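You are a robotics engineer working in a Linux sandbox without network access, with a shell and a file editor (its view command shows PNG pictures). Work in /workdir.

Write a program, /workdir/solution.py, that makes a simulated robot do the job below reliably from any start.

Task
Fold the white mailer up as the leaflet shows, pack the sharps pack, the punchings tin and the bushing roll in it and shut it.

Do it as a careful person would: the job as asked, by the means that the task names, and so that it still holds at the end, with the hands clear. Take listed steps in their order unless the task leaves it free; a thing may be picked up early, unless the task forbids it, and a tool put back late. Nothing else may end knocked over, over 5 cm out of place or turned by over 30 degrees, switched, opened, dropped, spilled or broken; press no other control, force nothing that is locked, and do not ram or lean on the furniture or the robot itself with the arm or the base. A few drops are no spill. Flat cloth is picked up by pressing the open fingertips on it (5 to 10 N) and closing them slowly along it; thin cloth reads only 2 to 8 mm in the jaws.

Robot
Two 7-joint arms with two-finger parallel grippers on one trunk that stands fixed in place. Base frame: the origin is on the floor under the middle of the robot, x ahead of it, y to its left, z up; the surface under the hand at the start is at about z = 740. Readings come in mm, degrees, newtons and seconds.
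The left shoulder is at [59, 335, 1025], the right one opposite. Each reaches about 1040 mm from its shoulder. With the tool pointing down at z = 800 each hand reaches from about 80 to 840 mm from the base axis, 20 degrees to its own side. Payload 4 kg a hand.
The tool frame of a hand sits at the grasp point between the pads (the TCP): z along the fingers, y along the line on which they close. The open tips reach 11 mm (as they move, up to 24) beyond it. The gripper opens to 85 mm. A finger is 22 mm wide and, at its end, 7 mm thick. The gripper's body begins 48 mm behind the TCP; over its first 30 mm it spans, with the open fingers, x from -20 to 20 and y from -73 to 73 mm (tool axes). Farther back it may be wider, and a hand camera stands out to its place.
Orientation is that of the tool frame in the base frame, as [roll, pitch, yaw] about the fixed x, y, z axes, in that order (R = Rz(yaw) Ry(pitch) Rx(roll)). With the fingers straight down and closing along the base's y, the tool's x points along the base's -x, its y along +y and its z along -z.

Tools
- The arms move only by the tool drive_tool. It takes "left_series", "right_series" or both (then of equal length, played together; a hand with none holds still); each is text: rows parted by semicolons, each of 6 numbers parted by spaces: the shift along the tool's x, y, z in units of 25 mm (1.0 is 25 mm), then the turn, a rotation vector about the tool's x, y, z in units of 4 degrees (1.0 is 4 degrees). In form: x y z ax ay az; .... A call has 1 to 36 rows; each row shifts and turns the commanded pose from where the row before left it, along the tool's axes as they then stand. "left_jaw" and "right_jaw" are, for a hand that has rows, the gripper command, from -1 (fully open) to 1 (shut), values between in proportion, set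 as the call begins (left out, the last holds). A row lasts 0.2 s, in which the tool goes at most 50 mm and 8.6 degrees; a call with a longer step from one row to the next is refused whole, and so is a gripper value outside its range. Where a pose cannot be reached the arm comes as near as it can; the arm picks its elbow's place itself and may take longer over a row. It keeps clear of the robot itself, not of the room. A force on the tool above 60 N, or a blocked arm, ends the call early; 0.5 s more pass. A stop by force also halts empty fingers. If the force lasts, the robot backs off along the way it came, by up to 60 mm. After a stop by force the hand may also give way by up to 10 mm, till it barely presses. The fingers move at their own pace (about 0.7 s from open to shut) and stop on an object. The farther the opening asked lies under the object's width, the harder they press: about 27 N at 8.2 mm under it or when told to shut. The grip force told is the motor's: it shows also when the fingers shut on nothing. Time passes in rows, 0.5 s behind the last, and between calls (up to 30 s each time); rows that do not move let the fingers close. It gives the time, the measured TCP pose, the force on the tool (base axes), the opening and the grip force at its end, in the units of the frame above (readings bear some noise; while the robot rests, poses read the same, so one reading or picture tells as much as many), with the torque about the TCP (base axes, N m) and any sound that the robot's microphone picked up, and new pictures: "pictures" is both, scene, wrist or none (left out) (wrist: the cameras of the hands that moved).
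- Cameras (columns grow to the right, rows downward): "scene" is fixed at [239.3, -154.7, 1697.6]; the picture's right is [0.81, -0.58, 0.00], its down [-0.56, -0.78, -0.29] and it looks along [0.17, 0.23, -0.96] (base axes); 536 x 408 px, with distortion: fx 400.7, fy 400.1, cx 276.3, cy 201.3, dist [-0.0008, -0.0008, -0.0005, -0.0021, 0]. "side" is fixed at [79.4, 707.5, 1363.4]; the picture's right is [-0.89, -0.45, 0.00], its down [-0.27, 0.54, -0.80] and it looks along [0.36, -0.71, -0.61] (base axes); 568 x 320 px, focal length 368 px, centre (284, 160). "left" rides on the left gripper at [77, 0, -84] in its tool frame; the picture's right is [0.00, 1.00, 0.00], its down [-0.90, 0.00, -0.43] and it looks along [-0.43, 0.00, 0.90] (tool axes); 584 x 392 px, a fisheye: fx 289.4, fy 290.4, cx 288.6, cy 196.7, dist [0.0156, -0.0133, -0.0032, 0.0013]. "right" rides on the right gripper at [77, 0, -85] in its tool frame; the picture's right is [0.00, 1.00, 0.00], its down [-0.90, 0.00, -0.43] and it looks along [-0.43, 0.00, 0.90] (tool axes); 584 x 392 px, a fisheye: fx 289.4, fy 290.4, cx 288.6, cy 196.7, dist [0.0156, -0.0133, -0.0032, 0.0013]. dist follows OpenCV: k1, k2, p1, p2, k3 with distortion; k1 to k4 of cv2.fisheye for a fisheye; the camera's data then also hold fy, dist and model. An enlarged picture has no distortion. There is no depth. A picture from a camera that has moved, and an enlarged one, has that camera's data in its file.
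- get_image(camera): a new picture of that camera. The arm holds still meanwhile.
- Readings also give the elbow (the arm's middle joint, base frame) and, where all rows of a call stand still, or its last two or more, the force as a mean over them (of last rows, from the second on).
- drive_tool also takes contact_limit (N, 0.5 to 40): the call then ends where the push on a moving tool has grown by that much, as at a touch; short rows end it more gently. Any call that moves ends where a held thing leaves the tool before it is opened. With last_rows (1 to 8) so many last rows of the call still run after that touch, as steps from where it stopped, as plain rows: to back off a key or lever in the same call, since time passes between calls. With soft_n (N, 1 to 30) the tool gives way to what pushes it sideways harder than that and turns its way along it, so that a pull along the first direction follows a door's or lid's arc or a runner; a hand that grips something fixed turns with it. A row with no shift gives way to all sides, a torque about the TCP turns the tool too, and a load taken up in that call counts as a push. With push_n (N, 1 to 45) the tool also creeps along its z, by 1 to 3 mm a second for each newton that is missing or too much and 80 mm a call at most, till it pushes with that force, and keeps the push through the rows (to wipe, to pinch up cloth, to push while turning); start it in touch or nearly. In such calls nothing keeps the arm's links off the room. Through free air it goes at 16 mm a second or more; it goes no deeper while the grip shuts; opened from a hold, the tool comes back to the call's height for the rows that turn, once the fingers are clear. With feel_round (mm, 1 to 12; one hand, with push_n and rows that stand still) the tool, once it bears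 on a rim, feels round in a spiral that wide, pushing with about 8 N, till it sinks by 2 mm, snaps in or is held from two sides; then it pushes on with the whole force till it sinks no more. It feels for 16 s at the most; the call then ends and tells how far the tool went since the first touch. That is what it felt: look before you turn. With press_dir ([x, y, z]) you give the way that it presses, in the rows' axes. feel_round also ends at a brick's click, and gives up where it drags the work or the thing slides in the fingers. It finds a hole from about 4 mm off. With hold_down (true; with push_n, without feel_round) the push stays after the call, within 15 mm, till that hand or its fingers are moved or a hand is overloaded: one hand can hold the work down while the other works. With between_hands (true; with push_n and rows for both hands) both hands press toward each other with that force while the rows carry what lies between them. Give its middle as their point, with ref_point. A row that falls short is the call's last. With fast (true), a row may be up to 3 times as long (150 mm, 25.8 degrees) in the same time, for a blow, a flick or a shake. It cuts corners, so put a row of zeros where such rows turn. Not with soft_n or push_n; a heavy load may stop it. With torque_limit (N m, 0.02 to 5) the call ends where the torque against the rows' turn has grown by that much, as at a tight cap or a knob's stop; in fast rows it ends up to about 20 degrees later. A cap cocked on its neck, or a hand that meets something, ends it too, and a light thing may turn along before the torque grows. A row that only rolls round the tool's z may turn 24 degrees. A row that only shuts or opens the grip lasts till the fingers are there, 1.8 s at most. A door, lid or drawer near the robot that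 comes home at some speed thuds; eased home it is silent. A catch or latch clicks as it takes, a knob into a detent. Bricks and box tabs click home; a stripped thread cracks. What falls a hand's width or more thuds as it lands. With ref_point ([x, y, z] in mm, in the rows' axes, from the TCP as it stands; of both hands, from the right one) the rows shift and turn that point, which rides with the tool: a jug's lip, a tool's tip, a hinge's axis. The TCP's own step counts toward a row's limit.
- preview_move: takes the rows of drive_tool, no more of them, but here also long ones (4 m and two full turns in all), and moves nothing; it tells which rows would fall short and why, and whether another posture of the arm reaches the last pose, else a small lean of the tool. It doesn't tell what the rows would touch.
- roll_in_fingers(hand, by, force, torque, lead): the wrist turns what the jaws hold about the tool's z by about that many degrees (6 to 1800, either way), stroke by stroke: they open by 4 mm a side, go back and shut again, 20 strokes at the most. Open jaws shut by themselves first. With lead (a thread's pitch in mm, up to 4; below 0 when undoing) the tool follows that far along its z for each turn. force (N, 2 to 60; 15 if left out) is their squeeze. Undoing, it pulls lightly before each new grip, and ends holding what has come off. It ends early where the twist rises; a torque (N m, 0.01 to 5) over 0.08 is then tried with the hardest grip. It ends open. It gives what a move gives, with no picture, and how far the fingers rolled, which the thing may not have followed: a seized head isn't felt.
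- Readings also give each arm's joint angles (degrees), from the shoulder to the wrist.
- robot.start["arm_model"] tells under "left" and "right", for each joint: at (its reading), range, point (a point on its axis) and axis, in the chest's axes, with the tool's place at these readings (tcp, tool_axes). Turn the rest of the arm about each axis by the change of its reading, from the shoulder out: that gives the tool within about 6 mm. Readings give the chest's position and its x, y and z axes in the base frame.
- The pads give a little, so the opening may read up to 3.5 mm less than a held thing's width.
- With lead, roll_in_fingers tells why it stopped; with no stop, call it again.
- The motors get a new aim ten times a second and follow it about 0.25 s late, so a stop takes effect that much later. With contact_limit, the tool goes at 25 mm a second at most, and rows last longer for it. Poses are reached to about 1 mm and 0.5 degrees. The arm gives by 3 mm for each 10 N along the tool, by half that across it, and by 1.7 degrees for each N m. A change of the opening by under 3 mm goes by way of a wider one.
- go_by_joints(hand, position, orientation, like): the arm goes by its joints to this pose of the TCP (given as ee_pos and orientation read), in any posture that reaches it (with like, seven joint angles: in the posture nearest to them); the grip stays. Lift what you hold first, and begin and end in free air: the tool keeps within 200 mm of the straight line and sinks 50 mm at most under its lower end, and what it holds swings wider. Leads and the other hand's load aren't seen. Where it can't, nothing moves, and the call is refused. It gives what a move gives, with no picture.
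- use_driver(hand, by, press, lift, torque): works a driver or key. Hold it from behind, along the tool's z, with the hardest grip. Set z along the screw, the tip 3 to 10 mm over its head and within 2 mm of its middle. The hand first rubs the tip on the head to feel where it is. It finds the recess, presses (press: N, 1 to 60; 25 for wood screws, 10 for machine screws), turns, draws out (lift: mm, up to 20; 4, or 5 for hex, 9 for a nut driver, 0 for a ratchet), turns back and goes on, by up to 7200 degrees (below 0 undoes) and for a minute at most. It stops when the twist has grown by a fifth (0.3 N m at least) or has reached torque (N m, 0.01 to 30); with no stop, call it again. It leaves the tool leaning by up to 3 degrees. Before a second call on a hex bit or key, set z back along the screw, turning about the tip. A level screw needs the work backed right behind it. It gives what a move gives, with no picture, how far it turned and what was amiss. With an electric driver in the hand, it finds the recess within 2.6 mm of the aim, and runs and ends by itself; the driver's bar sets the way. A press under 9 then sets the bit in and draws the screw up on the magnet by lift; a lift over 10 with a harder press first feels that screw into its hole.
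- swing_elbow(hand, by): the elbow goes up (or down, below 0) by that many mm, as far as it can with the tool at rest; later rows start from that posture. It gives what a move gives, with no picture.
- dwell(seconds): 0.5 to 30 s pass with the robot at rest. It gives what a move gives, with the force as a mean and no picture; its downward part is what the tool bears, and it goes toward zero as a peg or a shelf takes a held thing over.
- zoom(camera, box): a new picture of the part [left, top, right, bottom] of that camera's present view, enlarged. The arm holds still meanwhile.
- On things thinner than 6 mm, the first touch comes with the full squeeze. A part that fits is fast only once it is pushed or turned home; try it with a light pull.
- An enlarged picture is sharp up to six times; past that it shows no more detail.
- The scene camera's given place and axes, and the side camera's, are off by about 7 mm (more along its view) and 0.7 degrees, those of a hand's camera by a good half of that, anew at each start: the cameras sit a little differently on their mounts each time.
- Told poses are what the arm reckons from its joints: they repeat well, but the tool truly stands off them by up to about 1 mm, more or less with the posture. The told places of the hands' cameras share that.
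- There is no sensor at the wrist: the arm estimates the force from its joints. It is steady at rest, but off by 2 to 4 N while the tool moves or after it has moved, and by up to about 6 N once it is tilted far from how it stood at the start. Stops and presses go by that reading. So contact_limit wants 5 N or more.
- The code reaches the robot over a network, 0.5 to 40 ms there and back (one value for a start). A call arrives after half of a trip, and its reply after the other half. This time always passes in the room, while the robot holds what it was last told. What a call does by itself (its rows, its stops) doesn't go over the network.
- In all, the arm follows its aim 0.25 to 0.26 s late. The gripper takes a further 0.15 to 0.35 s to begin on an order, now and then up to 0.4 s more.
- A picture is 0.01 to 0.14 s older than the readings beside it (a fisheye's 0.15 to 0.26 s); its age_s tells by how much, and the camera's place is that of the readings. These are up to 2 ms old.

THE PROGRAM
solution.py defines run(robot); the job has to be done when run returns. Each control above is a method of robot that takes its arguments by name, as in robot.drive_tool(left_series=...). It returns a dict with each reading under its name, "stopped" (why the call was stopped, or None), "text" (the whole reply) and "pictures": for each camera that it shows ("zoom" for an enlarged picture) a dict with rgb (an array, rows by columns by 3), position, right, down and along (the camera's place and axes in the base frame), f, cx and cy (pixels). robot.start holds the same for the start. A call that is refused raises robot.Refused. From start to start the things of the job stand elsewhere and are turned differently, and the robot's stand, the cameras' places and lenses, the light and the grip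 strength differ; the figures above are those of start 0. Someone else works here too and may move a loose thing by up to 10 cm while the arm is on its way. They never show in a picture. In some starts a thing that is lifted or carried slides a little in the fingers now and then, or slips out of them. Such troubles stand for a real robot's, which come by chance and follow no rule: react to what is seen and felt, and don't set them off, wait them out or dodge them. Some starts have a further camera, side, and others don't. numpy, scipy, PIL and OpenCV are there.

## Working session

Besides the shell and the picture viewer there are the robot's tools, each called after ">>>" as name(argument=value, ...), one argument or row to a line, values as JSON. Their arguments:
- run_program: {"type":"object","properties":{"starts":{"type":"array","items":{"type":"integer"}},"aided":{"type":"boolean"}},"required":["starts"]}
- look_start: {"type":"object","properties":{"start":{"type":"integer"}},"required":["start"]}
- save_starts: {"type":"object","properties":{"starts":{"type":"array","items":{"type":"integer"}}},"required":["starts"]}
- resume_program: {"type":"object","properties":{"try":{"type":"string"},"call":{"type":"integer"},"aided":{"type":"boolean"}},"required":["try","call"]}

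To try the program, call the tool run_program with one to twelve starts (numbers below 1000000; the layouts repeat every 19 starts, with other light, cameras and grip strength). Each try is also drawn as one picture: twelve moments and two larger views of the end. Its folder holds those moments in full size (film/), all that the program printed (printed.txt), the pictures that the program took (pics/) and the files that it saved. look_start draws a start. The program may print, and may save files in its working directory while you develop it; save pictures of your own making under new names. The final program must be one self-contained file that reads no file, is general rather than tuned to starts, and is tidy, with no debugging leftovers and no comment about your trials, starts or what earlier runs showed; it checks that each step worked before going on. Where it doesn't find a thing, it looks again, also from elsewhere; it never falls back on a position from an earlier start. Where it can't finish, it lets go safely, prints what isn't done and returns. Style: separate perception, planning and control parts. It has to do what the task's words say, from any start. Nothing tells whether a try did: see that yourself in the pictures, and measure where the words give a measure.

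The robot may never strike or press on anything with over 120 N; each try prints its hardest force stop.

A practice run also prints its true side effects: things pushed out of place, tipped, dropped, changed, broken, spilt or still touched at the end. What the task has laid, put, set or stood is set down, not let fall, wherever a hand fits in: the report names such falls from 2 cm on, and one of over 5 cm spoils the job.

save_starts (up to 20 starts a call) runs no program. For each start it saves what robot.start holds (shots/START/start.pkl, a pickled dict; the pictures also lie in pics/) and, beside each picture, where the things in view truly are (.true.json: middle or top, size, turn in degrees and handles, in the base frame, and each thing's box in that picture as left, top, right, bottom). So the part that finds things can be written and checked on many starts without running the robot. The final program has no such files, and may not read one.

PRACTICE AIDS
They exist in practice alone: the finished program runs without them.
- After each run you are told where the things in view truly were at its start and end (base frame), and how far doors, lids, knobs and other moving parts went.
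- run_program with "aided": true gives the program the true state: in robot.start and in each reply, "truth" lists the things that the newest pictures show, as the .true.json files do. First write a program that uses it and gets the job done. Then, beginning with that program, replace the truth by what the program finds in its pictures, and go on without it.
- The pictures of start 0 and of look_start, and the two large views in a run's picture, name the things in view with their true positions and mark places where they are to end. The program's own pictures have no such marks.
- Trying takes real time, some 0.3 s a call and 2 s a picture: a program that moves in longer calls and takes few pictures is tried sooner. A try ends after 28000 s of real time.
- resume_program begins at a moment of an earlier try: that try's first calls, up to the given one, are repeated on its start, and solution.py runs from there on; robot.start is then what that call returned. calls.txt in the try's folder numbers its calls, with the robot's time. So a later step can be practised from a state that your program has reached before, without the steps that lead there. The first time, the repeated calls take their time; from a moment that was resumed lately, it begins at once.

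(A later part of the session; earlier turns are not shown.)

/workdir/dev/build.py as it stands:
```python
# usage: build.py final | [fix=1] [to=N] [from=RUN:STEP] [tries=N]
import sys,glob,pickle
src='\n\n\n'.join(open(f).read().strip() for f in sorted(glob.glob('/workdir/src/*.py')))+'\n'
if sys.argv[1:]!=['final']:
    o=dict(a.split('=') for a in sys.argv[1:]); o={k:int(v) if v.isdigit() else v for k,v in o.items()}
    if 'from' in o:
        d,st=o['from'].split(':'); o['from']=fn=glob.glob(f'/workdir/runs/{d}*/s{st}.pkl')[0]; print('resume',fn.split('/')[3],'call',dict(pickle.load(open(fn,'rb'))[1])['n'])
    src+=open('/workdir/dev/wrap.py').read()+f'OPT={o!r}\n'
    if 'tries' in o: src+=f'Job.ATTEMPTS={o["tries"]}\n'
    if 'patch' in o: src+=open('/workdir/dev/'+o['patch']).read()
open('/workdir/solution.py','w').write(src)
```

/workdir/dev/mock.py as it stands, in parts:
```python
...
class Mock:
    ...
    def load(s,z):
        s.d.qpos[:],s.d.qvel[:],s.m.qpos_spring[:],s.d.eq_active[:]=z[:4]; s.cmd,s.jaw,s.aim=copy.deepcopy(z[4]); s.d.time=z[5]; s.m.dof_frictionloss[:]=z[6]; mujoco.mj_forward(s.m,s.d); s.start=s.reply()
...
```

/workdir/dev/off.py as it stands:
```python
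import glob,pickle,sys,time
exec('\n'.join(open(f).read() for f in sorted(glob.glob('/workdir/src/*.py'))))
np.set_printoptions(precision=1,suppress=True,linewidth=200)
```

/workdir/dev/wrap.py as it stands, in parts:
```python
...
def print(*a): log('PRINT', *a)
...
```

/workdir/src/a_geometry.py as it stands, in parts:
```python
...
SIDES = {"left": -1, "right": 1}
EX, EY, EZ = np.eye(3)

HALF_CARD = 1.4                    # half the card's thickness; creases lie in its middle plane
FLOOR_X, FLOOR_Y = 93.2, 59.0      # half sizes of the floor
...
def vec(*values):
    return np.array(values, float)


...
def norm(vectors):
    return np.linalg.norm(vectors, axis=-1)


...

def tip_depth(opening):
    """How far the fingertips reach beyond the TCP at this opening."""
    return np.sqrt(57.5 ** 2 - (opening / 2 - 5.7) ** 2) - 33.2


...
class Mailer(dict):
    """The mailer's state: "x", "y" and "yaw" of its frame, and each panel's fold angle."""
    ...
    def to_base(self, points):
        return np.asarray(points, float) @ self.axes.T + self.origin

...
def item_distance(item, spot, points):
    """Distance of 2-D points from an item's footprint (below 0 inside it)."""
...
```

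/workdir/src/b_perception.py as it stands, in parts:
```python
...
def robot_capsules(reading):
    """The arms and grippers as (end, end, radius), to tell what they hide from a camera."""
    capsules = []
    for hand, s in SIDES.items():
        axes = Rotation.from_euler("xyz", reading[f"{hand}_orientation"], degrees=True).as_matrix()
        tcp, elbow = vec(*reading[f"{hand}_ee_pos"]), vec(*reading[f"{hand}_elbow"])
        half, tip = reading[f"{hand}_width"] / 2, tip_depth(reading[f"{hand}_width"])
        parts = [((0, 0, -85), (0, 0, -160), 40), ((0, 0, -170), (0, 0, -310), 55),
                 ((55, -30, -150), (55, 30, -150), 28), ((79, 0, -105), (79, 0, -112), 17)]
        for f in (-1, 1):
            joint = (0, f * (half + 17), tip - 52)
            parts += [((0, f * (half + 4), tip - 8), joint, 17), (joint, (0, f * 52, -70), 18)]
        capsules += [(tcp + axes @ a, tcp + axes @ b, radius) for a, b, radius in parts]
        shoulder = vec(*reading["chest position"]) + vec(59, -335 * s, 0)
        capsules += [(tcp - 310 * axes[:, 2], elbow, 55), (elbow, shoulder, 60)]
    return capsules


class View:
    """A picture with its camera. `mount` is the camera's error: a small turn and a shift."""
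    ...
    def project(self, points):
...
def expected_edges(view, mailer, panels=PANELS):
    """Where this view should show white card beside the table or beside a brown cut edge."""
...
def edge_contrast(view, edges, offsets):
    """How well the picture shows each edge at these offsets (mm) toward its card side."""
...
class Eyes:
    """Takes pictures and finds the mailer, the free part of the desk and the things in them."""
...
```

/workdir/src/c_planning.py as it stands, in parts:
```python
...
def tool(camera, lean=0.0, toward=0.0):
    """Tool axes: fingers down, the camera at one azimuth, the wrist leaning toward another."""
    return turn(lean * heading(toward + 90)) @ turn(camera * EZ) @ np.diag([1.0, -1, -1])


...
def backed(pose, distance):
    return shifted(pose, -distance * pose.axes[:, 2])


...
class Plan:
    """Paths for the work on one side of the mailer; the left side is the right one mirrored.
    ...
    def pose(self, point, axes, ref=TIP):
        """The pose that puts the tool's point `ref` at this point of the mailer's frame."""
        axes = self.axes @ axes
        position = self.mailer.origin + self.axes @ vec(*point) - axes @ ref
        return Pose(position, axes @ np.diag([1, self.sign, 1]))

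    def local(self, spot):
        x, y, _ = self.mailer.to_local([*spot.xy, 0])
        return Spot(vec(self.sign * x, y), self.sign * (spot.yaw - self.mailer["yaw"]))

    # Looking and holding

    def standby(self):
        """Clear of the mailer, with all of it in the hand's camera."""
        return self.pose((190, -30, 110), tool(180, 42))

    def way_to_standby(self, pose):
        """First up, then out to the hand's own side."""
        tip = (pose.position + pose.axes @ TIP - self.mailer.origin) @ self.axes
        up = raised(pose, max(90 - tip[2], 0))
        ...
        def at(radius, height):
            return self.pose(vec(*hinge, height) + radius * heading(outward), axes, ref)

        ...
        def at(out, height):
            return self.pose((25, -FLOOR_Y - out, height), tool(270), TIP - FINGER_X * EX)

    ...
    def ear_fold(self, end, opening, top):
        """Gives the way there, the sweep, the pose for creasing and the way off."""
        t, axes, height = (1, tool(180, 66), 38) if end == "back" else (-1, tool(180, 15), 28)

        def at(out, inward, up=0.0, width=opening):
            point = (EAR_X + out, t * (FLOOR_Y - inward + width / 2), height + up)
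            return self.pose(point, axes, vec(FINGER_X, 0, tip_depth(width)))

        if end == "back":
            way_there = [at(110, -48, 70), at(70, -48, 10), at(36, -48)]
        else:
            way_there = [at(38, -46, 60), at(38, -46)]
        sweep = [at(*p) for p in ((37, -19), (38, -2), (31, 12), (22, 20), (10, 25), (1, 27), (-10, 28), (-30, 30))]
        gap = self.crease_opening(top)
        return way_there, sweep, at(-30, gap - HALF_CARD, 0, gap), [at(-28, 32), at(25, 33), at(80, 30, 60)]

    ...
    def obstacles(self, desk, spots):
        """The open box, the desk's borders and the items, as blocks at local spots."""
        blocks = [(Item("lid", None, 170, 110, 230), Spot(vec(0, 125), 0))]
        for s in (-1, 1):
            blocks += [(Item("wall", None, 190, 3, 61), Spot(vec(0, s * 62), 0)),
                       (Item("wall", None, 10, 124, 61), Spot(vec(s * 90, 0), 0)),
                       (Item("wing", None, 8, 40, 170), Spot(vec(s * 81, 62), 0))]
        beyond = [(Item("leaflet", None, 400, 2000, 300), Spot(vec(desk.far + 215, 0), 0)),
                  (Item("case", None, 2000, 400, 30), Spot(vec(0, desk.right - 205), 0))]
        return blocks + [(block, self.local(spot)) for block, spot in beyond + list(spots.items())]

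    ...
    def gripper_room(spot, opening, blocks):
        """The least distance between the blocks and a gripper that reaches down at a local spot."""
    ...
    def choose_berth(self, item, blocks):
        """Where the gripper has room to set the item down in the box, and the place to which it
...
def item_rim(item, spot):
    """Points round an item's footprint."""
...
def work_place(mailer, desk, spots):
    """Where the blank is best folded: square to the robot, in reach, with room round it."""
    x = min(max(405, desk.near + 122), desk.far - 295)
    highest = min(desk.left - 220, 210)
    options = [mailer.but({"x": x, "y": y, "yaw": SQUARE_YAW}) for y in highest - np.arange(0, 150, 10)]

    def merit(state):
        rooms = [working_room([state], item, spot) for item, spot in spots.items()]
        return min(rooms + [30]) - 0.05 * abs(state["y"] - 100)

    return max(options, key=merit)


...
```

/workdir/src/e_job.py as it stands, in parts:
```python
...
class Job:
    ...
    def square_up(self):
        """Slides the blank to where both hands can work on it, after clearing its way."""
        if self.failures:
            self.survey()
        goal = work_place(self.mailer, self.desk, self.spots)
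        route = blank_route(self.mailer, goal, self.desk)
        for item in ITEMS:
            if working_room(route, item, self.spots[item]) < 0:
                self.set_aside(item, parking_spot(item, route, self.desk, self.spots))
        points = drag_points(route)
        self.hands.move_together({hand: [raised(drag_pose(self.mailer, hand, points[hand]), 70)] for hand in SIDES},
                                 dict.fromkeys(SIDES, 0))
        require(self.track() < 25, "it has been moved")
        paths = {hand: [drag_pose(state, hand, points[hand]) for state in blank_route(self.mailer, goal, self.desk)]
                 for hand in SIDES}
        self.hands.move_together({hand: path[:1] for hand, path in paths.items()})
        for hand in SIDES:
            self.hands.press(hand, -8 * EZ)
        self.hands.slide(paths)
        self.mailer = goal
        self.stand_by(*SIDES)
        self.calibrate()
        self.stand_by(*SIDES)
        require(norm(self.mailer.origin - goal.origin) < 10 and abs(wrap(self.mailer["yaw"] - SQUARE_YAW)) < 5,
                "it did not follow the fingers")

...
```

```bash
cd /workdir; sed -i 's/highest = min(desk.left - 220, 210)/highest = min(desk.left - 220, 175)/' src/c_planning.py; cat > /tmp/x.py <<'E'
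exec(open('/workdir/dev/off.py').read())
m=Mailer(x=420,y=170,yaw=-90); p=Plan(m,'right'); d=Desk(300,770,-195,440)
B=lambda x,y:m.to_base([x,y,0])[:2]
bl=p.obstacles(d,{PACK:Spot(B(0,30),90),TIN:Spot(B(-44,-18),0)})
for b,s in bl: print(b.name,s,item_distance(b,s,item_rim(ROLL,Spot(vec(23,-17),270))).min(),p.gripper_room(Spot(vec(23,-17),270),50,[(b,s)]))
print(p.choose_berth(ROLL,bl),p.choose_berth(TIN,bl[:-1]))
E
python /tmp/x.py;  python dev/dry.py 1
```

```text
lid Spot(xy=array([  0., 125.]), yaw=0) 65.0 31.0
wall Spot(xy=array([  0., -62.]), yaw=0) 21.5 30.499999999999986
wall Spot(xy=array([-90.,   0.]), yaw=0) 86.0 52.0
wing Spot(xy=array([-81.,  62.]), yaw=0) 94.1089168110465 69.03657720797473
wall Spot(xy=array([ 0., 62.]), yaw=0) 55.5 64.49999999999999
wall Spot(xy=array([90.,  0.]), yaw=0) 40.0 6.0
wing Spot(xy=array([81., 62.]), yaw=0) 58.01090487089893 37.981247802219244
leaflet Spot(xy=array([170., 565.]), yaw=90) 360.0 326.0
case Spot(xy=array([ 570., -420.]), yaw=90) 325.0 303.0
sharps pack Spot(xy=array([ 0., 30.]), yaw=180) 5.9999999999999964 15.999999999999993
punchings tin Spot(xy=array([-44., -18.]), yaw=90) 21.011109739707607 7.336309405188942
(Spot(xy=array([ 23., -17.]), yaw=270.0), None) (Spot(xy=array([-20., -18.]), yaw=270.0), array([-44., -18.]))
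1 fold up the back wall 291 692
1 fold in the right back ear 275 508
1 fold in the left front ear 257 498
1 roll and lock the left side 283 475
1 fold in the right lid wing 354 702
1 fold in the left lid wing 364 707
1 fold the tuck flap 350 708
1 pack the sharps pack 354 719Traceback (most recent call last):
  File "/workdir/dev/dry.py", line 24, in <module>
    R.far=0;R.near=999; f()
                        ~^^
  File "<string>", line 1509, in pack
TypeError: cannot unpack non-iterable NoneType object
```

```bash
cd /workdir; sed -i 's/        R.far=0;R.near=999; f()/        R.far=0;R.near=999; f(); "pack" in w and print({i.name:j.plan().local(p) for i,p in j.spots.items()})/' dev/dry.py; python dev/dry.py 1 2>&1 | tail -8
```

```text
{'sharps pack': Spot(xy=array([-2., -6.]), yaw=180.0), 'punchings tin': Spot(xy=array([302.5,  23. ]), yaw=90.0), 'bushing roll': Spot(xy=array([225., 173.]), yaw=270.0)}
1 pack the sharps pack 354 719
Traceback (most recent call last):
  File "/workdir/dev/dry.py", line 24, in <module>
    R.far=0;R.near=999; f(); "pack" in w and print({i.name:j.plan().local(p) for i,p in j.spots.items()})
                        ~^^
  File "<string>", line 1509, in pack
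TypeError: cannot unpack non-iterable NoneType object
```

```bash
cd /workdir; cat > /tmp/x.py <<'E'
exec(open('/workdir/dev/off.py').read())
m=Mailer(x=420,y=170,yaw=-90); p=Plan(m,'right'); d=Desk(300,770,-195,440)
bl=p.obstacles(d,{})
for b,s in bl: print(b.name,item_distance(b,s,item_rim(PACK,Spot(vec(0,2),180))).min(),item_distance(b,s,item_rim(PACK,Spot(vec(0,30),180))).min(),p.gripper_room(Spot(vec(0,2),180),44,[(b,s)]))
print(p.choose_berth(PACK,bl)); print(item_rim(PACK,Spot(vec(0,2),180)).T)
E
python /tmp/x.py; grep -n "def choose_berth" -A18 src/c_planning.py
```

```text
lid 49.0 21.0 13.0
wall 43.49999999999999 71.5 9.5
wall 33.0 33.0 72.0
wing 32.649655434629025 25.00000000000002 -0.8339080528108518
wall 39.49999999999999 11.499999999999993 5.5
wall 33.0 33.0 72.0
wing 32.649655434629025 25.0 38.48853090330112
leaflet 344.0 316.0 308.0
case 318.0 318.0 358.0
(Spot(xy=array([-2., -6.]), yaw=180.0), None)
[[-52.  -52.  -52.  -52.  -30.  -13.9  -0.   13.9  30.   52.   52.   52.   52.   52.   52.   52.   30.   13.9   0.  -13.9 -30.  -52.  -52.  -52. ]
 [  2.   -3.1  -9.  -17.  -17.  -17.  -17.  -17.  -17.  -17.   -9.   -3.1   2.    7.1  13.   21.   21.   21.   21.   21.   21.   21.   13.    7.1]]
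315:    def choose_berth(self, item, blocks):
316-        """Where the gripper has room to set the item down in the box, and the place to which it
317-        is then pushed (or None), so that the next finds room too. Gives None if the floor is full."""
318-        def room(xy, yaw):
319-            rim = item_rim(item, Spot(vec(*xy), yaw))
320-            return min(item_distance(block, place, rim).min() for block, place in blocks if block.name != "wing")
321-
322-        yaw = 180.0 if item is PACK else 270.0
323-        berths = {PACK: [((0, 2), (0, 30))],
324-                  TIN: [((-20, -18), (-44, -18)), ((20, -18), (44, -18))],
325-                  ROLL: [((23, -17), None), ((-23, -17), None)]}[item]
326-        berths += [(xy, None) for xy in grid((-26, 27), (-26, 33), 4).reshape(-1, 2)]
327-        for xy, pushed in berths:
328-            berth = Spot(vec(*xy), yaw)
329-            if min(room(xy, yaw), room(pushed or xy, yaw), self.gripper_room(berth, item.width + 6, blocks)) > 1:
330-                return berth, pushed and vec(*pushed)
331-        return None
332-
333-    def push(self, item, berth, goal):
```

```bash
cd /workdir; sed -i 's/Item("wing", None, 8, 40, 170)/Item("wing", None, 8, 40, 155)/' src/c_planning.py; python dev/dry.py 1 4 6 9 18 2>&1 | grep -v Spot; python dev/build.py fix=1 tries=2
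```

```text
1 fold up the back wall 291 692
1 fold in the right back ear 275 508
1 fold in the left front ear 257 498
1 roll and lock the left side 283 475
1 fold in the right lid wing 354 702
1 fold in the left lid wing 364 707
1 fold the tuck flap 350 708
1 pack the sharps pack 354 719
1 t 477.6999999999992 pics 130
4 lay the blank square 251 658
4 fold up the back wall 280 644
4 fold in the right back ear 247 468
4 fold in the left front ear 216 452
4 roll and lock the left side 250 428
4 t 481.69999999999925 pics 130
6 fold in the right back ear 293 498
6 fold in the left front ear 246 438
6 roll and lock the left side 295 419
6 t 463.59999999999917 pics 128
9 fold up the back wall 277 678
9 fold in the right back ear 260 491
9 fold in the left front ear 241 486
9 roll and lock the left side 267 462
9 t 499.19999999999914 pics 132
18 lay the blank square 278 502
18 fold up the back wall 297 628
18 fold in the right back ear 250 462
18 fold in the right front ear 294 407
18 fold in the left front ear 208 429
18 roll and lock the left side 251 405
18 fold the tuck flap 291 649
18 t 464.39999999999907 pics 128
```

```bash
cd /workdir; python - <<'E'
p='/workdir/src/c_planning.py'; s=open(p).read()
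s=s.replace('''        t, axes, height = (1, tool(180, 66), 38) if end == "back" else (-1, tool(180, 15), 28)
''','''        t, axes, height = 1 if end == "back" else -1, tool(180, 15), 28
        if end == "back" or self.cramped(self.pose((126, -124, height), axes)):
            axes, height = tool(180, 66), 38       # from the side, under the lid's wing
''')
a=s.index('        if end == "back":\n            way_there'); b=s.index('        sweep = [at(*p) for p in ((37')
s=s[:a]+'        way_there = [at(110, -48, 70), at(70, -48, 10), at(36, -48)]\n'+s[b:]
s=s.replace('''    # Looking and holding
''','''    def cramped(self, pose):
        """Whether the wrist would come so near the shoulder that the elbow can hardly bend enough."""
        return norm(backed(pose, WRIST).position - shoulder(self.side)) < 245

    # Looking and holding
''')
open(p,'w').write(s)
p='/workdir/src/a_geometry.py'; s=open(p).read()
s=s.replace('''EX, EY, EZ = np.eye(3)
''','''EX, EY, EZ = np.eye(3)
WRIST = 310.0                      # behind the TCP
''')
s=s.replace('''def tip_depth''','''def shoulder(side):
    return vec(59, -335 * SIDES[side], 1025)


def tip_depth''')
open(p,'w').write(s)
p='/workdir/src/b_perception.py'; s=open(p).read()
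s=s.replace('''        shoulder = vec(*reading["chest position"]) + vec(59, -335 * s, 0)
        capsules += [(tcp - 310 * axes[:, 2], elbow, 55), (elbow, shoulder, 60)]''','''        capsules += [(tcp - WRIST * axes[:, 2], elbow, 55), (elbow, shoulder(hand), 60)]''').replace('''    for hand, s in SIDES.items():
        axes = Rotation''','''    for hand in SIDES:
        axes = Rotation''').replace('(0, 0, -310)','(0, 0, -WRIST)')
open(p,'w').write(s)
import pickle
for i in range(19):
    st=pickle.load(open(f'shots/{i}/start.pkl','rb')); print(st['chest position'],end=' ')
E
python dev/dry.py 18 2>&1 | grep -v Spot; python dev/build.py fix=1 tries=2 to=3
```

```text
[0.2, 0.0, 1024.7] [0.1, -0.0, 1024.9] [-0.1, -0.1, 1024.7] [-0.1, 0.0, 1024.7] [-0.1, 0.0, 1024.8] [-0.0, -0.0, 1025.0] [0.0, -0.1, 1024.9] [-0.1, 0.0, 1024.9] [-0.0, 0.0, 1024.7] [0.0, 0.3, 1024.7] [0.0, 0.0, 1024.9] [-0.2, 0.0, 1024.8] [-0.1, 0.2, 1024.9] [0.2, -0.1, 1025.0] [-0.1, 0.0, 1024.8] [0.0, 0.0, 1025.0] [0.0, -0.1, 1024.9] [0.0, 0.2, 1024.7] [-0.0, 0.0, 1024.6] 18 lay the blank square 278 502
18 fold up the back wall 297 628
18 fold in the right back ear 250 462
18 fold in the right front ear 280 407
18 roll and lock the left side 251 405
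18 fold the tuck flap 291 649
18 t 464.3999999999991 pics 128
```

>>> run_program(
  starts=[1,4,9],
  aided=true,
)

```text
start 1: the program ran to its end; ended at 219 s after 139 calls; force stops 0; side effects: spares mailer is still touched; picture: runs/037_start1/film.png
truly, at the start (base frame, mm): white mailer middle [436.0, 151.0, 741.0], turned -84.0 degrees; sharps pack middle [722.0, -103.0, 748.0], turned 150.0 degrees; white mailer inside top [440.0, 151.0, 743.0], turned -84.0 degrees; punchings tin middle [446.0, -136.0, 749.0], turned -146.0 degrees; bushing roll middle [598.0, -12.0, 748.0], turned -139.0 degrees; white mailer left back ear middle [509.0, 275.0, 741.0], turned to 0.0 degrees (shut 90.0, open 0.0); white mailer back wall middle [523.0, 160.0, 741.0], turned to -0.0 degrees (shut 90.0, open 0.0); white mailer left outer wall middle [422.0, 273.0, 741.0], turned to -0.0 degrees (shut 90.0, open 0.0); white mailer left lid wing middle [599.0, 272.0, 741.0], turned to 0.0 degrees (shut 90.0, open 0.0); white mailer left wall top middle [419.0, 305.0, 741.0], turned to 0.0 degrees (shut 90.0, open 0.0); white mailer lid middle [609.0, 170.0, 741.0], turned to -0.0 degrees (shut 90.0, open 0.0); white mailer left inner wall middle [416.0, 336.0, 741.0], turned to 0.0 degrees (shut 90.0, open 0.0); care kit case middle [517.0, -295.0, 754.0], turned -90.0 degrees; white mailer left front ear middle [337.0, 257.0, 741.0], turned to -0.0 degrees (shut 90.0, open 0.0); white mailer front wall middle [348.0, 141.0, 741.0], turned to 0.0 degrees (shut 90.0, open 0.0); white mailer right back ear middle [534.0, 45.0, 741.0], turned to 0.0 degrees (shut 90.0, open 0.0)
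truly, at the end (base frame, mm): white mailer middle [426.0, 169.0, 741.0], turned -87.0 degrees; sharps pack middle [722.0, -103.0, 748.0], turned 150.0 degrees; white mailer inside top [430.0, 169.0, 743.0], turned -87.0 degrees; punchings tin middle [446.0, -136.0, 749.0], turned -146.0 degrees; bushing roll middle [597.0, -45.0, 748.0], turned -140.0 degrees; white mailer front wall middle [365.0, 165.0, 770.0], turned to 86.6 degrees (shut 90.0, open 0.0); white mailer back wall middle [487.0, 172.0, 771.0], turned to 85.0 degrees (shut 90.0, open 0.0); white mailer left front ear middle [353.0, 280.0, 769.0], turned to -12.1 degrees (shut 90.0, open 0.0); white mailer left outer wall middle [418.0, 291.0, 742.0], turned to 0.0 degrees (shut 90.0, open 0.0); white mailer right front ear middle [366.0, 50.0, 769.0], turned to -12.1 degrees (shut 90.0, open 0.0); white mailer right inner wall middle [436.0, -17.0, 742.0], turned to 0.0 degrees (shut 90.0, open 0.0); white mailer right outer wall middle [433.0, 47.0, 742.0], turned to 0.1 degrees (shut 90.0, open 0.0); white mailer right wall top middle [435.0, 14.0, 742.0], turned to 0.1 degrees (shut 90.0, open 0.0); white mailer left back ear middle [491.0, 287.0, 768.0], turned to -23.5 degrees (shut 90.0, open 0.0); white mailer lid middle [524.0, 175.0, 845.0], turned to -31.9 degrees (shut 90.0, open 0.0); white mailer left wall top middle [417.0, 324.0, 742.0], turned to 0.1 degrees (shut 90.0, open 0.0)
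truly, parts that move: white mailer left back ear turns from 90 (shut) to 0 (open) degrees: 0 at the start, -23.5 to 0.1 on the way, -23.5 at the end; white mailer back wall turns from 90 (shut) to 0 (open) degrees: -0 at the start, -0 to 151.4 on the way, 85 at the end; white mailer left outer wall turns from 90 (shut) to 0 (open) degrees: -0 at the start, -0 to -0 on the way, 0 at the end; white mailer left lid wing turns from 90 (shut) to 0 (open) degrees: 0 at the start, 0 to 0.3 on the way, 0.3 at the end; white mailer left wall top turns from 90 (shut) to 0 (open) degrees: 0 at the start, 0 to 0.2 on the way, 0.1 at the end; white mailer lid turns from 90 (shut) to 0 (open) degrees: -0 at the start, -58.1 to -0 on the way, -31.9 at the end; white mailer left inner wall turns from 90 (shut) to 0 (open) degrees: 0 at the start, 0 to 0 on the way, 0 at the end; white mailer left front ear turns from 90 (shut) to 0 (open) degrees: -0 at the start, -27.9 to -0 on the way, -12.1 at the end

start 4: the program ran to its end; ended at 130 s after 91 calls; force stops 0; side effects: none; picture: runs/037_start4/film.png
truly, at the start (base frame, mm): white mailer middle [319.0, 162.0, 741.0], turned -64.0 degrees; sharps pack middle [500.0, -91.0, 748.0], turned -3.0 degrees; white mailer inside top [323.0, 164.0, 743.0], turned -64.0 degrees; punchings tin middle [576.0, 47.0, 749.0], turned -41.0 degrees; bushing roll middle [611.0, -81.0, 748.0], turned -70.0 degrees; small cleaner bottle middle [487.0, -450.0, 786.0], turned -90.0 degrees; care kit case middle [417.0, -245.0, 754.0], turned -90.0 degrees; polish bottle middle [497.0, -540.0, 791.0], turned -90.0 degrees; white mailer lid middle [476.0, 239.0, 741.0], turned to -0.0 degrees (shut 90.0, open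 0.0); white mailer left lid wing middle [431.0, 333.0, 741.0], turned to 0.0 degrees (shut 90.0, open 0.0); humidity gauge middle [347.0, -450.0, 755.0], turned -90.0 degrees; white mailer tuck flap middle [550.0, 276.0, 741.0], turned to -0.0 degrees (shut 90.0, open 0.0); white mailer back wall middle [398.0, 201.0, 741.0], turned to -0.0 degrees (shut 90.0, open 0.0); oil bottle middle [392.0, -535.0, 780.0], turned -90.0 degrees; white mailer left back ear middle [346.0, 305.0, 741.0], turned to 0.0 degrees (shut 90.0, open 0.0); white mailer right lid wing middle [523.0, 147.0, 741.0], turned to 0.0 degrees (shut 90.0, open 0.0)
truly, at the end (base frame, mm): white mailer middle [363.0, 173.0, 741.0], turned -80.0 degrees; sharps pack middle [500.0, -91.0, 748.0], turned -3.0 degrees; white mailer inside top [367.0, 174.0, 743.0], turned -80.0 degrees; punchings tin middle [272.0, -75.0, 749.0], turned -43.0 degrees; bushing roll middle [611.0, -81.0, 748.0], turned -70.0 degrees; white mailer left inner wall middle [330.0, 357.0, 742.0], turned to 0.0 degrees (shut 90.0, open 0.0); white mailer right inner wall middle [397.0, -10.0, 742.0], turned to 0.0 degrees (shut 90.0, open 0.0); white mailer left wall top middle [336.0, 326.0, 742.0], turned to 0.2 degrees (shut 90.0, open 0.0); white mailer right wall top middle [391.0, 21.0, 742.0], turned to 0.2 degrees (shut 90.0, open 0.0); white mailer left outer wall middle [341.0, 294.0, 742.0], turned to 0.0 degrees (shut 90.0, open 0.0); white mailer right outer wall middle [386.0, 53.0, 741.0], turned to -0.0 degrees (shut 90.0, open 0.0); white mailer left front ear middle [257.0, 272.0, 742.0], turned to 0.1 degrees (shut 90.0, open 0.0); white mailer right front ear middle [299.0, 44.0, 742.0], turned to 0.0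 degrees (shut 90.0, open 0.0); white mailer right back ear middle [470.0, 75.0, 742.0], turned to 0.0 degrees (shut 90.0, open 0.0); white mailer left back ear middle [428.0, 303.0, 742.0], turned to 0.0 degrees (shut 90.0, open 0.0); care kit case middle [417.0, -245.0, 754.0], turned -90.0 degrees
truly, parts that move: white mailer lid turns from 90 (shut) to 0 (open) degrees: -0 at the start, -0 to -0 on the way, 0 at the end; white mailer left lid wing turns from 90 (shut) to 0 (open) degrees: 0 at the start, 0 to 0.1 on the way, 0.1 at the end; white mailer tuck flap turns from 90 (shut) to 0 (open) degrees: -0 at the start, -0 to -0 on the way, -0 at the end; white mailer back wall turns from 90 (shut) to 0 (open) degrees: -0 at the start, -0 to -0 on the way, 0 at the end; white mailer left back ear turns from 90 (shut) to 0 (open) degrees: 0 at the start, 0 to 0.1 on the way, 0 at the end; white mailer right lid wing turns from 90 (shut) to 0 (open) degrees: 0 at the start, 0 to 0 on the way, 0 at the end; white mailer left outer wall turns from 90 (shut) to 0 (open) degrees: -0 at the start, -0 to -0 on the way, 0 at the end; white mailer right inner wall turns from 90 (shut) to 0 (open) degrees: 0 at the start, 0 to 0 on the way, 0 at the end
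Not done: lay the blank square

start 9: the program ran to its end; ended at 161 s after 106 calls; force stops 0; side effects: none; picture: runs/037_start9/film.png
truly, at the start (base frame, mm): white mailer middle [474.0, 165.0, 741.0], turned 17.0 degrees; sharps pack middle [455.0, -66.0, 748.0], turned 65.0 degrees; white mailer inside top [473.0, 169.0, 743.0], turned 17.0 degrees; punchings tin middle [327.0, -44.0, 749.0], turned -98.0 degrees; bushing roll middle [355.0, -129.0, 748.0], turned 38.0 degrees; care kit case middle [467.0, -295.0, 754.0], turned -90.0 degrees; white mailer back wall middle [448.0, 249.0, 741.0], turned to -0.0 degrees (shut 90.0, open 0.0); white mailer lid middle [423.0, 332.0, 741.0], turned to -0.0 degrees (shut 90.0, open 0.0); white mailer front wall middle [500.0, 81.0, 741.0], turned to 0.0 degrees (shut 90.0, open 0.0); white mailer right back ear middle [560.0, 282.0, 741.0], turned to 0.0 degrees (shut 90.0, open 0.0); white mailer right lid wing middle [521.0, 363.0, 741.0], turned to 0.0 degrees (shut 90.0, open 0.0); white mailer left front ear middle [389.0, 48.0, 741.0], turned to -0.0 degrees (shut 90.0, open 0.0); white mailer left lid wing middle [324.0, 302.0, 741.0], turned to 0.0 degrees (shut 90.0, open 0.0); white mailer left back ear middle [338.0, 214.0, 741.0], turned to 0.0 degrees (shut 90.0, open 0.0); white mailer tuck flap middle [398.0, 411.0, 741.0], turned to -0.0 degrees (shut 90.0, open 0.0); white mailer right outer wall middle [591.0, 201.0, 741.0], turned to -0.0 degrees (shut 90.0, open 0.0)
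truly, at the end (base frame, mm): white mailer middle [435.0, 159.0, 742.0], turned -46.0 degrees; sharps pack middle [493.0, -99.0, 748.0], turned 0.0 degrees; white mailer inside top [438.0, 162.0, 743.0], turned -46.0 degrees; punchings tin middle [618.0, -49.0, 749.0], turned -100.0 degrees; bushing roll middle [355.0, -129.0, 748.0], turned 38.0 degrees; white mailer right inner wall middle [564.0, 24.0, 742.0], turned to 0.0 degrees (shut 90.0, open 0.0); white mailer left inner wall middle [307.0, 295.0, 742.0], turned to -0.0 degrees (shut 90.0, open 0.0); white mailer right wall top middle [542.0, 47.0, 742.0], turned to 0.0 degrees (shut 90.0, open 0.0); white mailer left wall top middle [329.0, 272.0, 742.0], turned to -0.0 degrees (shut 90.0, open 0.0); white mailer left outer wall middle [351.0, 248.0, 742.0], turned to 0.0 degrees (shut 90.0, open 0.0); white mailer right outer wall middle [520.0, 71.0, 742.0], turned to 0.0 degrees (shut 90.0, open 0.0); white mailer right front ear middle [452.0, 16.0, 742.0], turned to 0.1 degrees (shut 90.0, open 0.0); white mailer left back ear middle [418.0, 303.0, 742.0], turned to 0.6 degrees (shut 90.0, open 0.0); white mailer left front ear middle [292.0, 184.0, 742.0], turned to 0.3 degrees (shut 90.0, open 0.0); white mailer right back ear middle [578.0, 135.0, 742.0], turned to 0.3 degrees (shut 90.0, open 0.0); white mailer left lid wing middle [491.0, 355.0, 742.0], turned to 0.3 degrees (shut 90.0, open 0.0)
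truly, parts that move: white mailer back wall turns from 90 (shut) to 0 (open) degrees: -0 at the start, -0 to -0 on the way, -0 at the end; white mailer lid turns from 90 (shut) to 0 (open) degrees: -0 at the start, -0 to -0 on the way, 0 at the end; white mailer front wall turns from 90 (shut) to 0 (open) degrees: 0 at the start, 0 to 0 on the way, -0 at the end; white mailer right back ear turns from 90 (shut) to 0 (open) degrees: 0 at the start, 0 to 0.3 on the way, 0.3 at the end; white mailer right lid wing turns from 90 (shut) to 0 (open) degrees: 0 at the start, 0 to 0.2 on the way, 0.2 at the end; white mailer left front ear turns from 90 (shut) to 0 (open) degrees: -0 at the start, -0 to 0.3 on the way, 0.3 at the end; white mailer left lid wing turns from 90 (shut) to 0 (open) degrees: 0 at the start, 0 to 0.3 on the way, 0.3 at the end; white mailer left back ear turns from 90 (shut) to 0 (open) degrees: 0 at the start, 0 to 0.6 on the way, 0.6 at the end
Not done: lay the blank square
```

```bash
cd /workdir; cat runs/037_start1/log.txt; cut -c1-150 runs/037_start9/log.txt | grep -v find_on; grep -n "" runs/037_start4/moves.txt | sed -n '17,34p' | cut -d: -f2-
```

```text
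== 0 find the mailer and the things
   5 loc 0.97/927 [436.4 151.  -83.8] e [ 0.4 -0.   0.2]
   12 loc 0.97/722 [437.  151.8 -83.8] e [1.  0.8 0.2]
   12 find_on_desk sharps pack (array([720. , -97.5]), 150) score 0.41 e [-2.   5.5] 0
   12 find_on_desk punchings tin (array([ 447.5, -130. ]), 0) score 0.41 e [1.5 6. ] 0
   12 find_on_desk bushing roll (array([597.5,  -7.5]), 0) score 0.87 e [-0.5  4.5] 0
   -> True n 12 t14 cpu5
== 1 lay the blank square
   15 find_near bushing roll (array([595.5, -10.5]), 0) score 0.94 e [-2.5  1.5] 0
   18 find_near bushing roll (array([596.5, -10.5]), 0) score 0.90 e [-1.5  1.5] 0
   29 fol 0.85/279 [436.9 150.8 -83.7] e [ 0.9 -0.2  0.3]
   45 loc 0.86/856 [426.7 169.1 -86.6] e [-0.3  0.1  0.4]
   -> True n 46 t58 cpu2
== 2 fold up the front wall
   50 fol 0.93/393 [426.4 168.1 -86.5] e [-0.6 -0.9  0.5]
   58 fol 0.85/261 [425.8 169.1 -86.5] e [-1.2  0.1  0.5]
   64 fol 0.78/239 [426.6 169.3 -86.5] e [-0.4  0.3  0.5] F=26(27)
   72 fol 0.75/230 [426.8 167.4 -86.6] e [-0.2 -1.6  0.4] F=86(87) LFe=0(-12) RFe=0(-12)
   OVERRIDE ['LFe', 'RFe']
   -> True n 72 t102 cpu2
== 3 fold up the back wall
   78 fol 0.90/370 [426.6 168.  -86.7] e [-0.4 -1.   0.3] LFe=-12 RFe=-12(-12)
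   88 fol 0.76/204 [426.9 165.7 -86.2] e [-0.1 -3.3  0.8]
   95 fol 0.80/226 [426.8 165.8 -86.3] e [-0.2 -3.2  0.7] Rw=34(36)
   101 fol 0.66/339 [425.8 166.5 -86.6] e [-0.2 -2.5  0.4]
   116 fol 0.54/167 [424.8 165.7 -86. ] e [-1.2 -3.3  1. ] B=73(82) lid=-11(-31) LBe=0(-14) RBe=0(-14) Rw=11
   OVERRIDE ['lid', 'LBe', 'RBe']
PRINT Could not fold up the back wall: it sprang back
   124 fol 0.73/357 [425.2 169.2 -86.3] e [-0.8  0.2  0.7] B=81(81) lid=-29(-31) LBe=-14 RBe=-14
   139 fol 0.55/193 [424.6 167.3 -86.1] e [-1.4 -1.7  0.9] lid=-21(-32) LBe=-14(-24) Rw=7
   -> True n 139 t219 cpu4
== 0 find the mailer and the things
   5 loc 0.89/1036 [472.6 162.5  16.9] e [-1.4 -2.5 -0.1]
   12 loc 0.92/745 [469.4 166.   17. ] e [-4.6  1.  -0. ]
   -> True n 12 t14 cpu5
== 1 lay the blank square
   15 find_near sharps pack (array([458. , -70.5]), 66) score 0.81 e [ 3.  -4.5] 0
   18 find_near sharps pack (array([458. , -70.5]), 66) score 0.77 e [ 3.  -4.5] 0
   28 find_near punchings tin (array([323.5, -48. ]), 0) score 0.65 e [-3.5 -4. ] 0
   31 find_near punchings tin (array([323.5, -48. ]), 0) score 0.56 e [-3.5 -4. ] 0
   42 fol 0.63/274 [468.5 167.   17. ] e [-5.5  2.  -0. ]
   59 loc 0.17/222 [399.6 181.7 -53.8] e [-39.4  28.7 -26.8]
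PRINT Could not lay the blank square: the blank does not look as it should
   70 loc 0.88/920 [434.7 155.2 -27.1] e [-4.3  2.2 -0.1]
   77 loc 0.91/758 [433.5 155.3 -27.3] e [-5.5  2.3 -0.3]
   81 fol 0.75/259 [434.3 154.8 -26.8] e [-4.7  1.8  0.2]
   99 loc 0.90/1129 [434.6 160.5 -46.3] e [-0.4  1.5 -0.3]
   100 !! left hand out of reach, approached as far as the arm can: row 15 (row 15: joint 4 at its end (1 is at the shoulder); short by 5.0 mm and 4.0
PRINT Could not lay the blank square: an arm could not go on (approached as far as the arm can: row 15 (row 15: joint 4 at its end (1 is at the should
   103 !! left hand out of reach, approached as far as the arm can: row 15 (row 15: joint 4 at its end (1 is at the shoulder); short by 5.0 mm and 4.0
PRINT While the left hand withdrew: an arm could not go on (approached as far as the arm can: row 15 (row 15: joint 4 at its end (1 is at the shoulder
   -> False n 106 t161 cpu12
27 43 dwell l  [-96.9  23.9  81.6] F[-1.1 -0.9 -0.7] w0.0 r  [ 98.3 -24.1  80.2] F[1.  2.1 0.8] w0.0
30 45 drive l* [-97.1  23.7  10.9] F[ 0.  -1.3 -1.2] w0.0 r* [ 98.  -22.5  10.8] F[0.  1.2 0.2] w0.0
31 46 drive l* [-97.1  24.1   7.5] F[-0.7  0.4 12.8] w0.0 r  [ 98.  -22.8  10.8] F[0.3 1.3 0.3] w0.0
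32 46 drive l* [-97.2  24.1   7.8] F[ 0.5 -0.8  3.6] w0.0 r  [ 98.  -22.7  10.8] F[0.  1.  0.4] w0.0
33 47 drive l  [-97.2  24.1   7.7] F[ 0.7 -1.2  3.8] w0.0 r* [ 98.1 -22.1   7.2] F[2.3 0.9 8. ] w0.0
34 48 drive l  [-97.2  24.1   7.8] F[ 0.5 -0.9  3.7] w0.0 r* [ 98.1 -22.    7.2] F[-0.6  0.8  9.1] w0.0
35 53 drive l* [-34.1 117.5   7.8] F[-0.3 -1.5  2.9] w0.0 r* [114.4 -19.3   7.1] F[-2.4 -1.   9.9] w0.0
36 53 drive l* [-97.1  29.6  10.8] F[ 0.9 -0.  -2.5] w0.0 r* [ 96.7 -26.6  10.6] F[-1.5  1.   1.2] w0.0
37 55 drive l* [-189.8  -29.3  110.7] F[ 0.7  0.3 -0.7] w0.0 r* [190.4 -29.4 109.4] F[-1.7  1.4  2.2] w0.0
38 58 drive l* [-115.2   41.3  140.1] F[ 0.8 -1.1 -0.8] w0.0 r* [115.3  39.9 139.2] F[ 0.   0.6 -2.9] w0.0
39 59 dwell l  [-115.    41.3  139.6] F[ 0.5 -1.4 -2. ] w0.0 r  [115.3  39.9 139.3] F[-0.8  0.  -2.5] w0.0
42 64 drive l* [-115.2   40.9  140.2] F[-0.7  0.5 -0.2] w0.0 r* [115.1  40.1 139.7] F[-0.9  1.   1.3] w0.0
43 65 dwell l  [-115.    41.4  140.2] F[-0.5  0.3 -0.3] w0.0 r  [115.1  40.1 139.7] F[-1.1  1.3  0.3] w0.0
48 70 drive l* [-186.   -18.2  111.7] F[ 0.5  0.2 -0.7] w0.0 r* [190.3 -29.5 109.5] F[-1.3  4.7 -0.3] w0.0
49 71 drive l* [-185.8  -18.3  111.7] F[ 0.  -0.4 -0.8] w0.0 r  [190.3 -29.4 109.6] F[-1.3  4.3 -0.6] w0.0
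50 75 drive l* [-66.1 117.7 140.2] F[-1.3 -0.6 -0.6] w0.0 r  [190.8 -29.4 109.6] F[ 0.3  2.5 -1.1] w0.0
51 79 drive l* [-186.1  -20.7  112.3] F[-0.5 -0.8 -1.1] w0.0 r  [190.4 -29.5 109.6] F[0.5 2.1 0.3] w0.0
52 80 drive l  [-186.2  -20.5  112.3] F[-0.5 -0.7 -0.7] w0.0 r* [190.5 -29.4 109.6] F[0.4 1.9 0.4] w0.0
```

```bash
cd /workdir; grep '!!' runs/037_start4/log.txt | head -1; sed -n '27,33p' runs/037_start9/moves.txt; cat >> dev/off.py <<'E'
SH = {'x':'x','y':'y','yaw':'yaw','front wall':'F','back wall':'B','lid':'lid','tuck flap':'tuck','left front ear':'LFe','left back ear':'LBe','right front ear':'RFe','right back ear':'RBe',
 'left outer wall':'Lo','left wall top':'Lt','left inner wall':'Li','right outer wall':'Ro','right wall top':'Rt','right inner wall':'Ri','left lid wing':'Lw','right lid wing':'Rw'}
def true_state(T):
    t={k:T['white mailer '+k]['now'] for k in SH if 'white mailer '+k in T}
    if 'white mailer' in T: m=T['white mailer']; t.update(x=m['centre'][0],y=m['centre'][1],yaw=m['yaw'])
    return Mailer(t)
class NoRobot: start={'pictures':{}}
def load(f,e=None):
    z=pickle.load(open(glob.glob(f)[0],'rb'))
    if e is None: e=Eyes(NoRobot()); e.mounts.update(z['mounts'])
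    V=[]
    for c,p,r in z['views']:
        rgb=cv2.imdecode(p['png'],1); V.append(View(c,{**p,'rgb':rgb},e.mounts[c],r)); V[-1].rgb=rgb
    return e,V,z
def draw(v,m,k=2,crop=True):
    im=cv2.resize(v.rgb,None,fx=k,fy=k,interpolation=cv2.INTER_CUBIC)[...,::-1].copy(); ed=expected_edges(v,m)
    if not len(ed.point): return im
    c=edge_contrast(v,ed,vec(-1,-.5,0,.5,1))[0].max(1); P=(v.project(ed.point)+.5)*k-.5
    for p,q in zip(P,c): cv2.circle(im,tuple(np.int32(p*16)),20,(0,160,0) if q>.13 else (0,0,255),-1,cv2.LINE_AA,4)
    return im
E
cat > /tmp/x.py <<'E'
exec(open('/workdir/dev/off.py').read())
for f in ('runs/037_start1/p0045*','runs/037_start4/p0047*','runs/037_start4/p00[89]*loc*','runs/037_start9/p0099*'):
    e,V,z=load(f); print([v.camera for v in V],e.mounts['left'].round(2).tolist(),e.mounts['right'].round(2).tolist())
e,V,z=load('runs/037_start1/p0088*'); t=true_state(z['truth']).but(dict(x=426.7,y=169.1,yaw=-86.6))
for v in V:
    f=e.fit([v],t,dict(x=5,y=5,yaw=2)); print(v.camera,vec(*[f.mailer[k]-t[k] for k in ('x','y','yaw')]),f[1:])
cv2.imwrite('dev/m0.png',np.vstack([draw(v,t) for v in V]))
E
python /tmp/x.py
```

```text
   48 !! left hand out of reach, approached as far as the arm can: row 16 (row 16: joint 4 at its end (1 is at the shoulder); short by 13.0 mm and 8.0 degrees)
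39 57 drive l* [-70.3 111.6  81.7] F[-0.4 -0.5  0.4] w0.0 r* [ 71.  -66.2  81.4] F[ 0.2  0.2 -0.5] w0.0
40 58 dwell l  [-70.2 111.7  82. ] F[-0.7 -0.5  0.3] w0.0 r  [ 71.4 -66.7  81.4] F[ 1.4  0.6 -1.8] w0.0
43 60 drive l* [-71.  111.1  11.7] F[ 0.1 -0.4 -0.8] w0.0 r* [ 71.2 -65.4  11.3] F[-0.4  0.1 -0.4] w0.0
44 60 drive l* [-71.  111.1   7.1] F[-0.4  0.4  5.2] w0.0 r  [ 71.1 -65.4  11.5] F[-0.4  1.   0.2] w0.0
45 62 drive l  [-71.1 111.1   7.1] F[-0.2  0.5  5.2] w0.0 r* [ 71.2 -65.3   7.8] F[-2.3 -1.2  6.8] w0.0
46 62 drive l  [-71.1 111.1   7.1] F[-0.1  0.6  5.2] w0.0 r* [ 71.2 -65.3   7.8] F[-0.9  1.1  7.3] w0.0
47 69 drive l* [76.4 45.8  7.2] F[0.4 3.2 4.7] w0.0 r* [-145.2   -9.4    7.7] F[ 0.4 -3.8  8.4] w0.0
['left', 'right', 'scene', 'side', 'left', 'right'] [0.23, -0.22, -0.29, -0.63, 2.33, -5.4] [0.08, -0.3, -0.06, -0.25, -5.85, 7.84]
['left', 'right', 'scene', 'side', 'left', 'right'] [0.14, -0.06, -0.23, -3.33, -3.78, 2.21] [0.15, -0.18, -0.22, -0.72, -0.09, -4.78]
['left', 'right', 'scene', 'side', 'left', 'right'] [0.01, -0.18, -0.2, -3.12, -3.64, 2.01] [0.3, -0.04, -0.18, -1.03, 0.11, -5.6]
['left', 'right', 'scene', 'side', 'left', 'right'] [-0.14, 0.04, 0.04, 1.27, -3.88, 2.79] [0.11, 0.2, -0.08, 1.2, -2.8, 0.35]
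left [ 0.1 -2.8  0.3] (0.7569444444444444, 109)
right [ 0.7 -3.3  0.1] (0.9105691056910569, 112)
```

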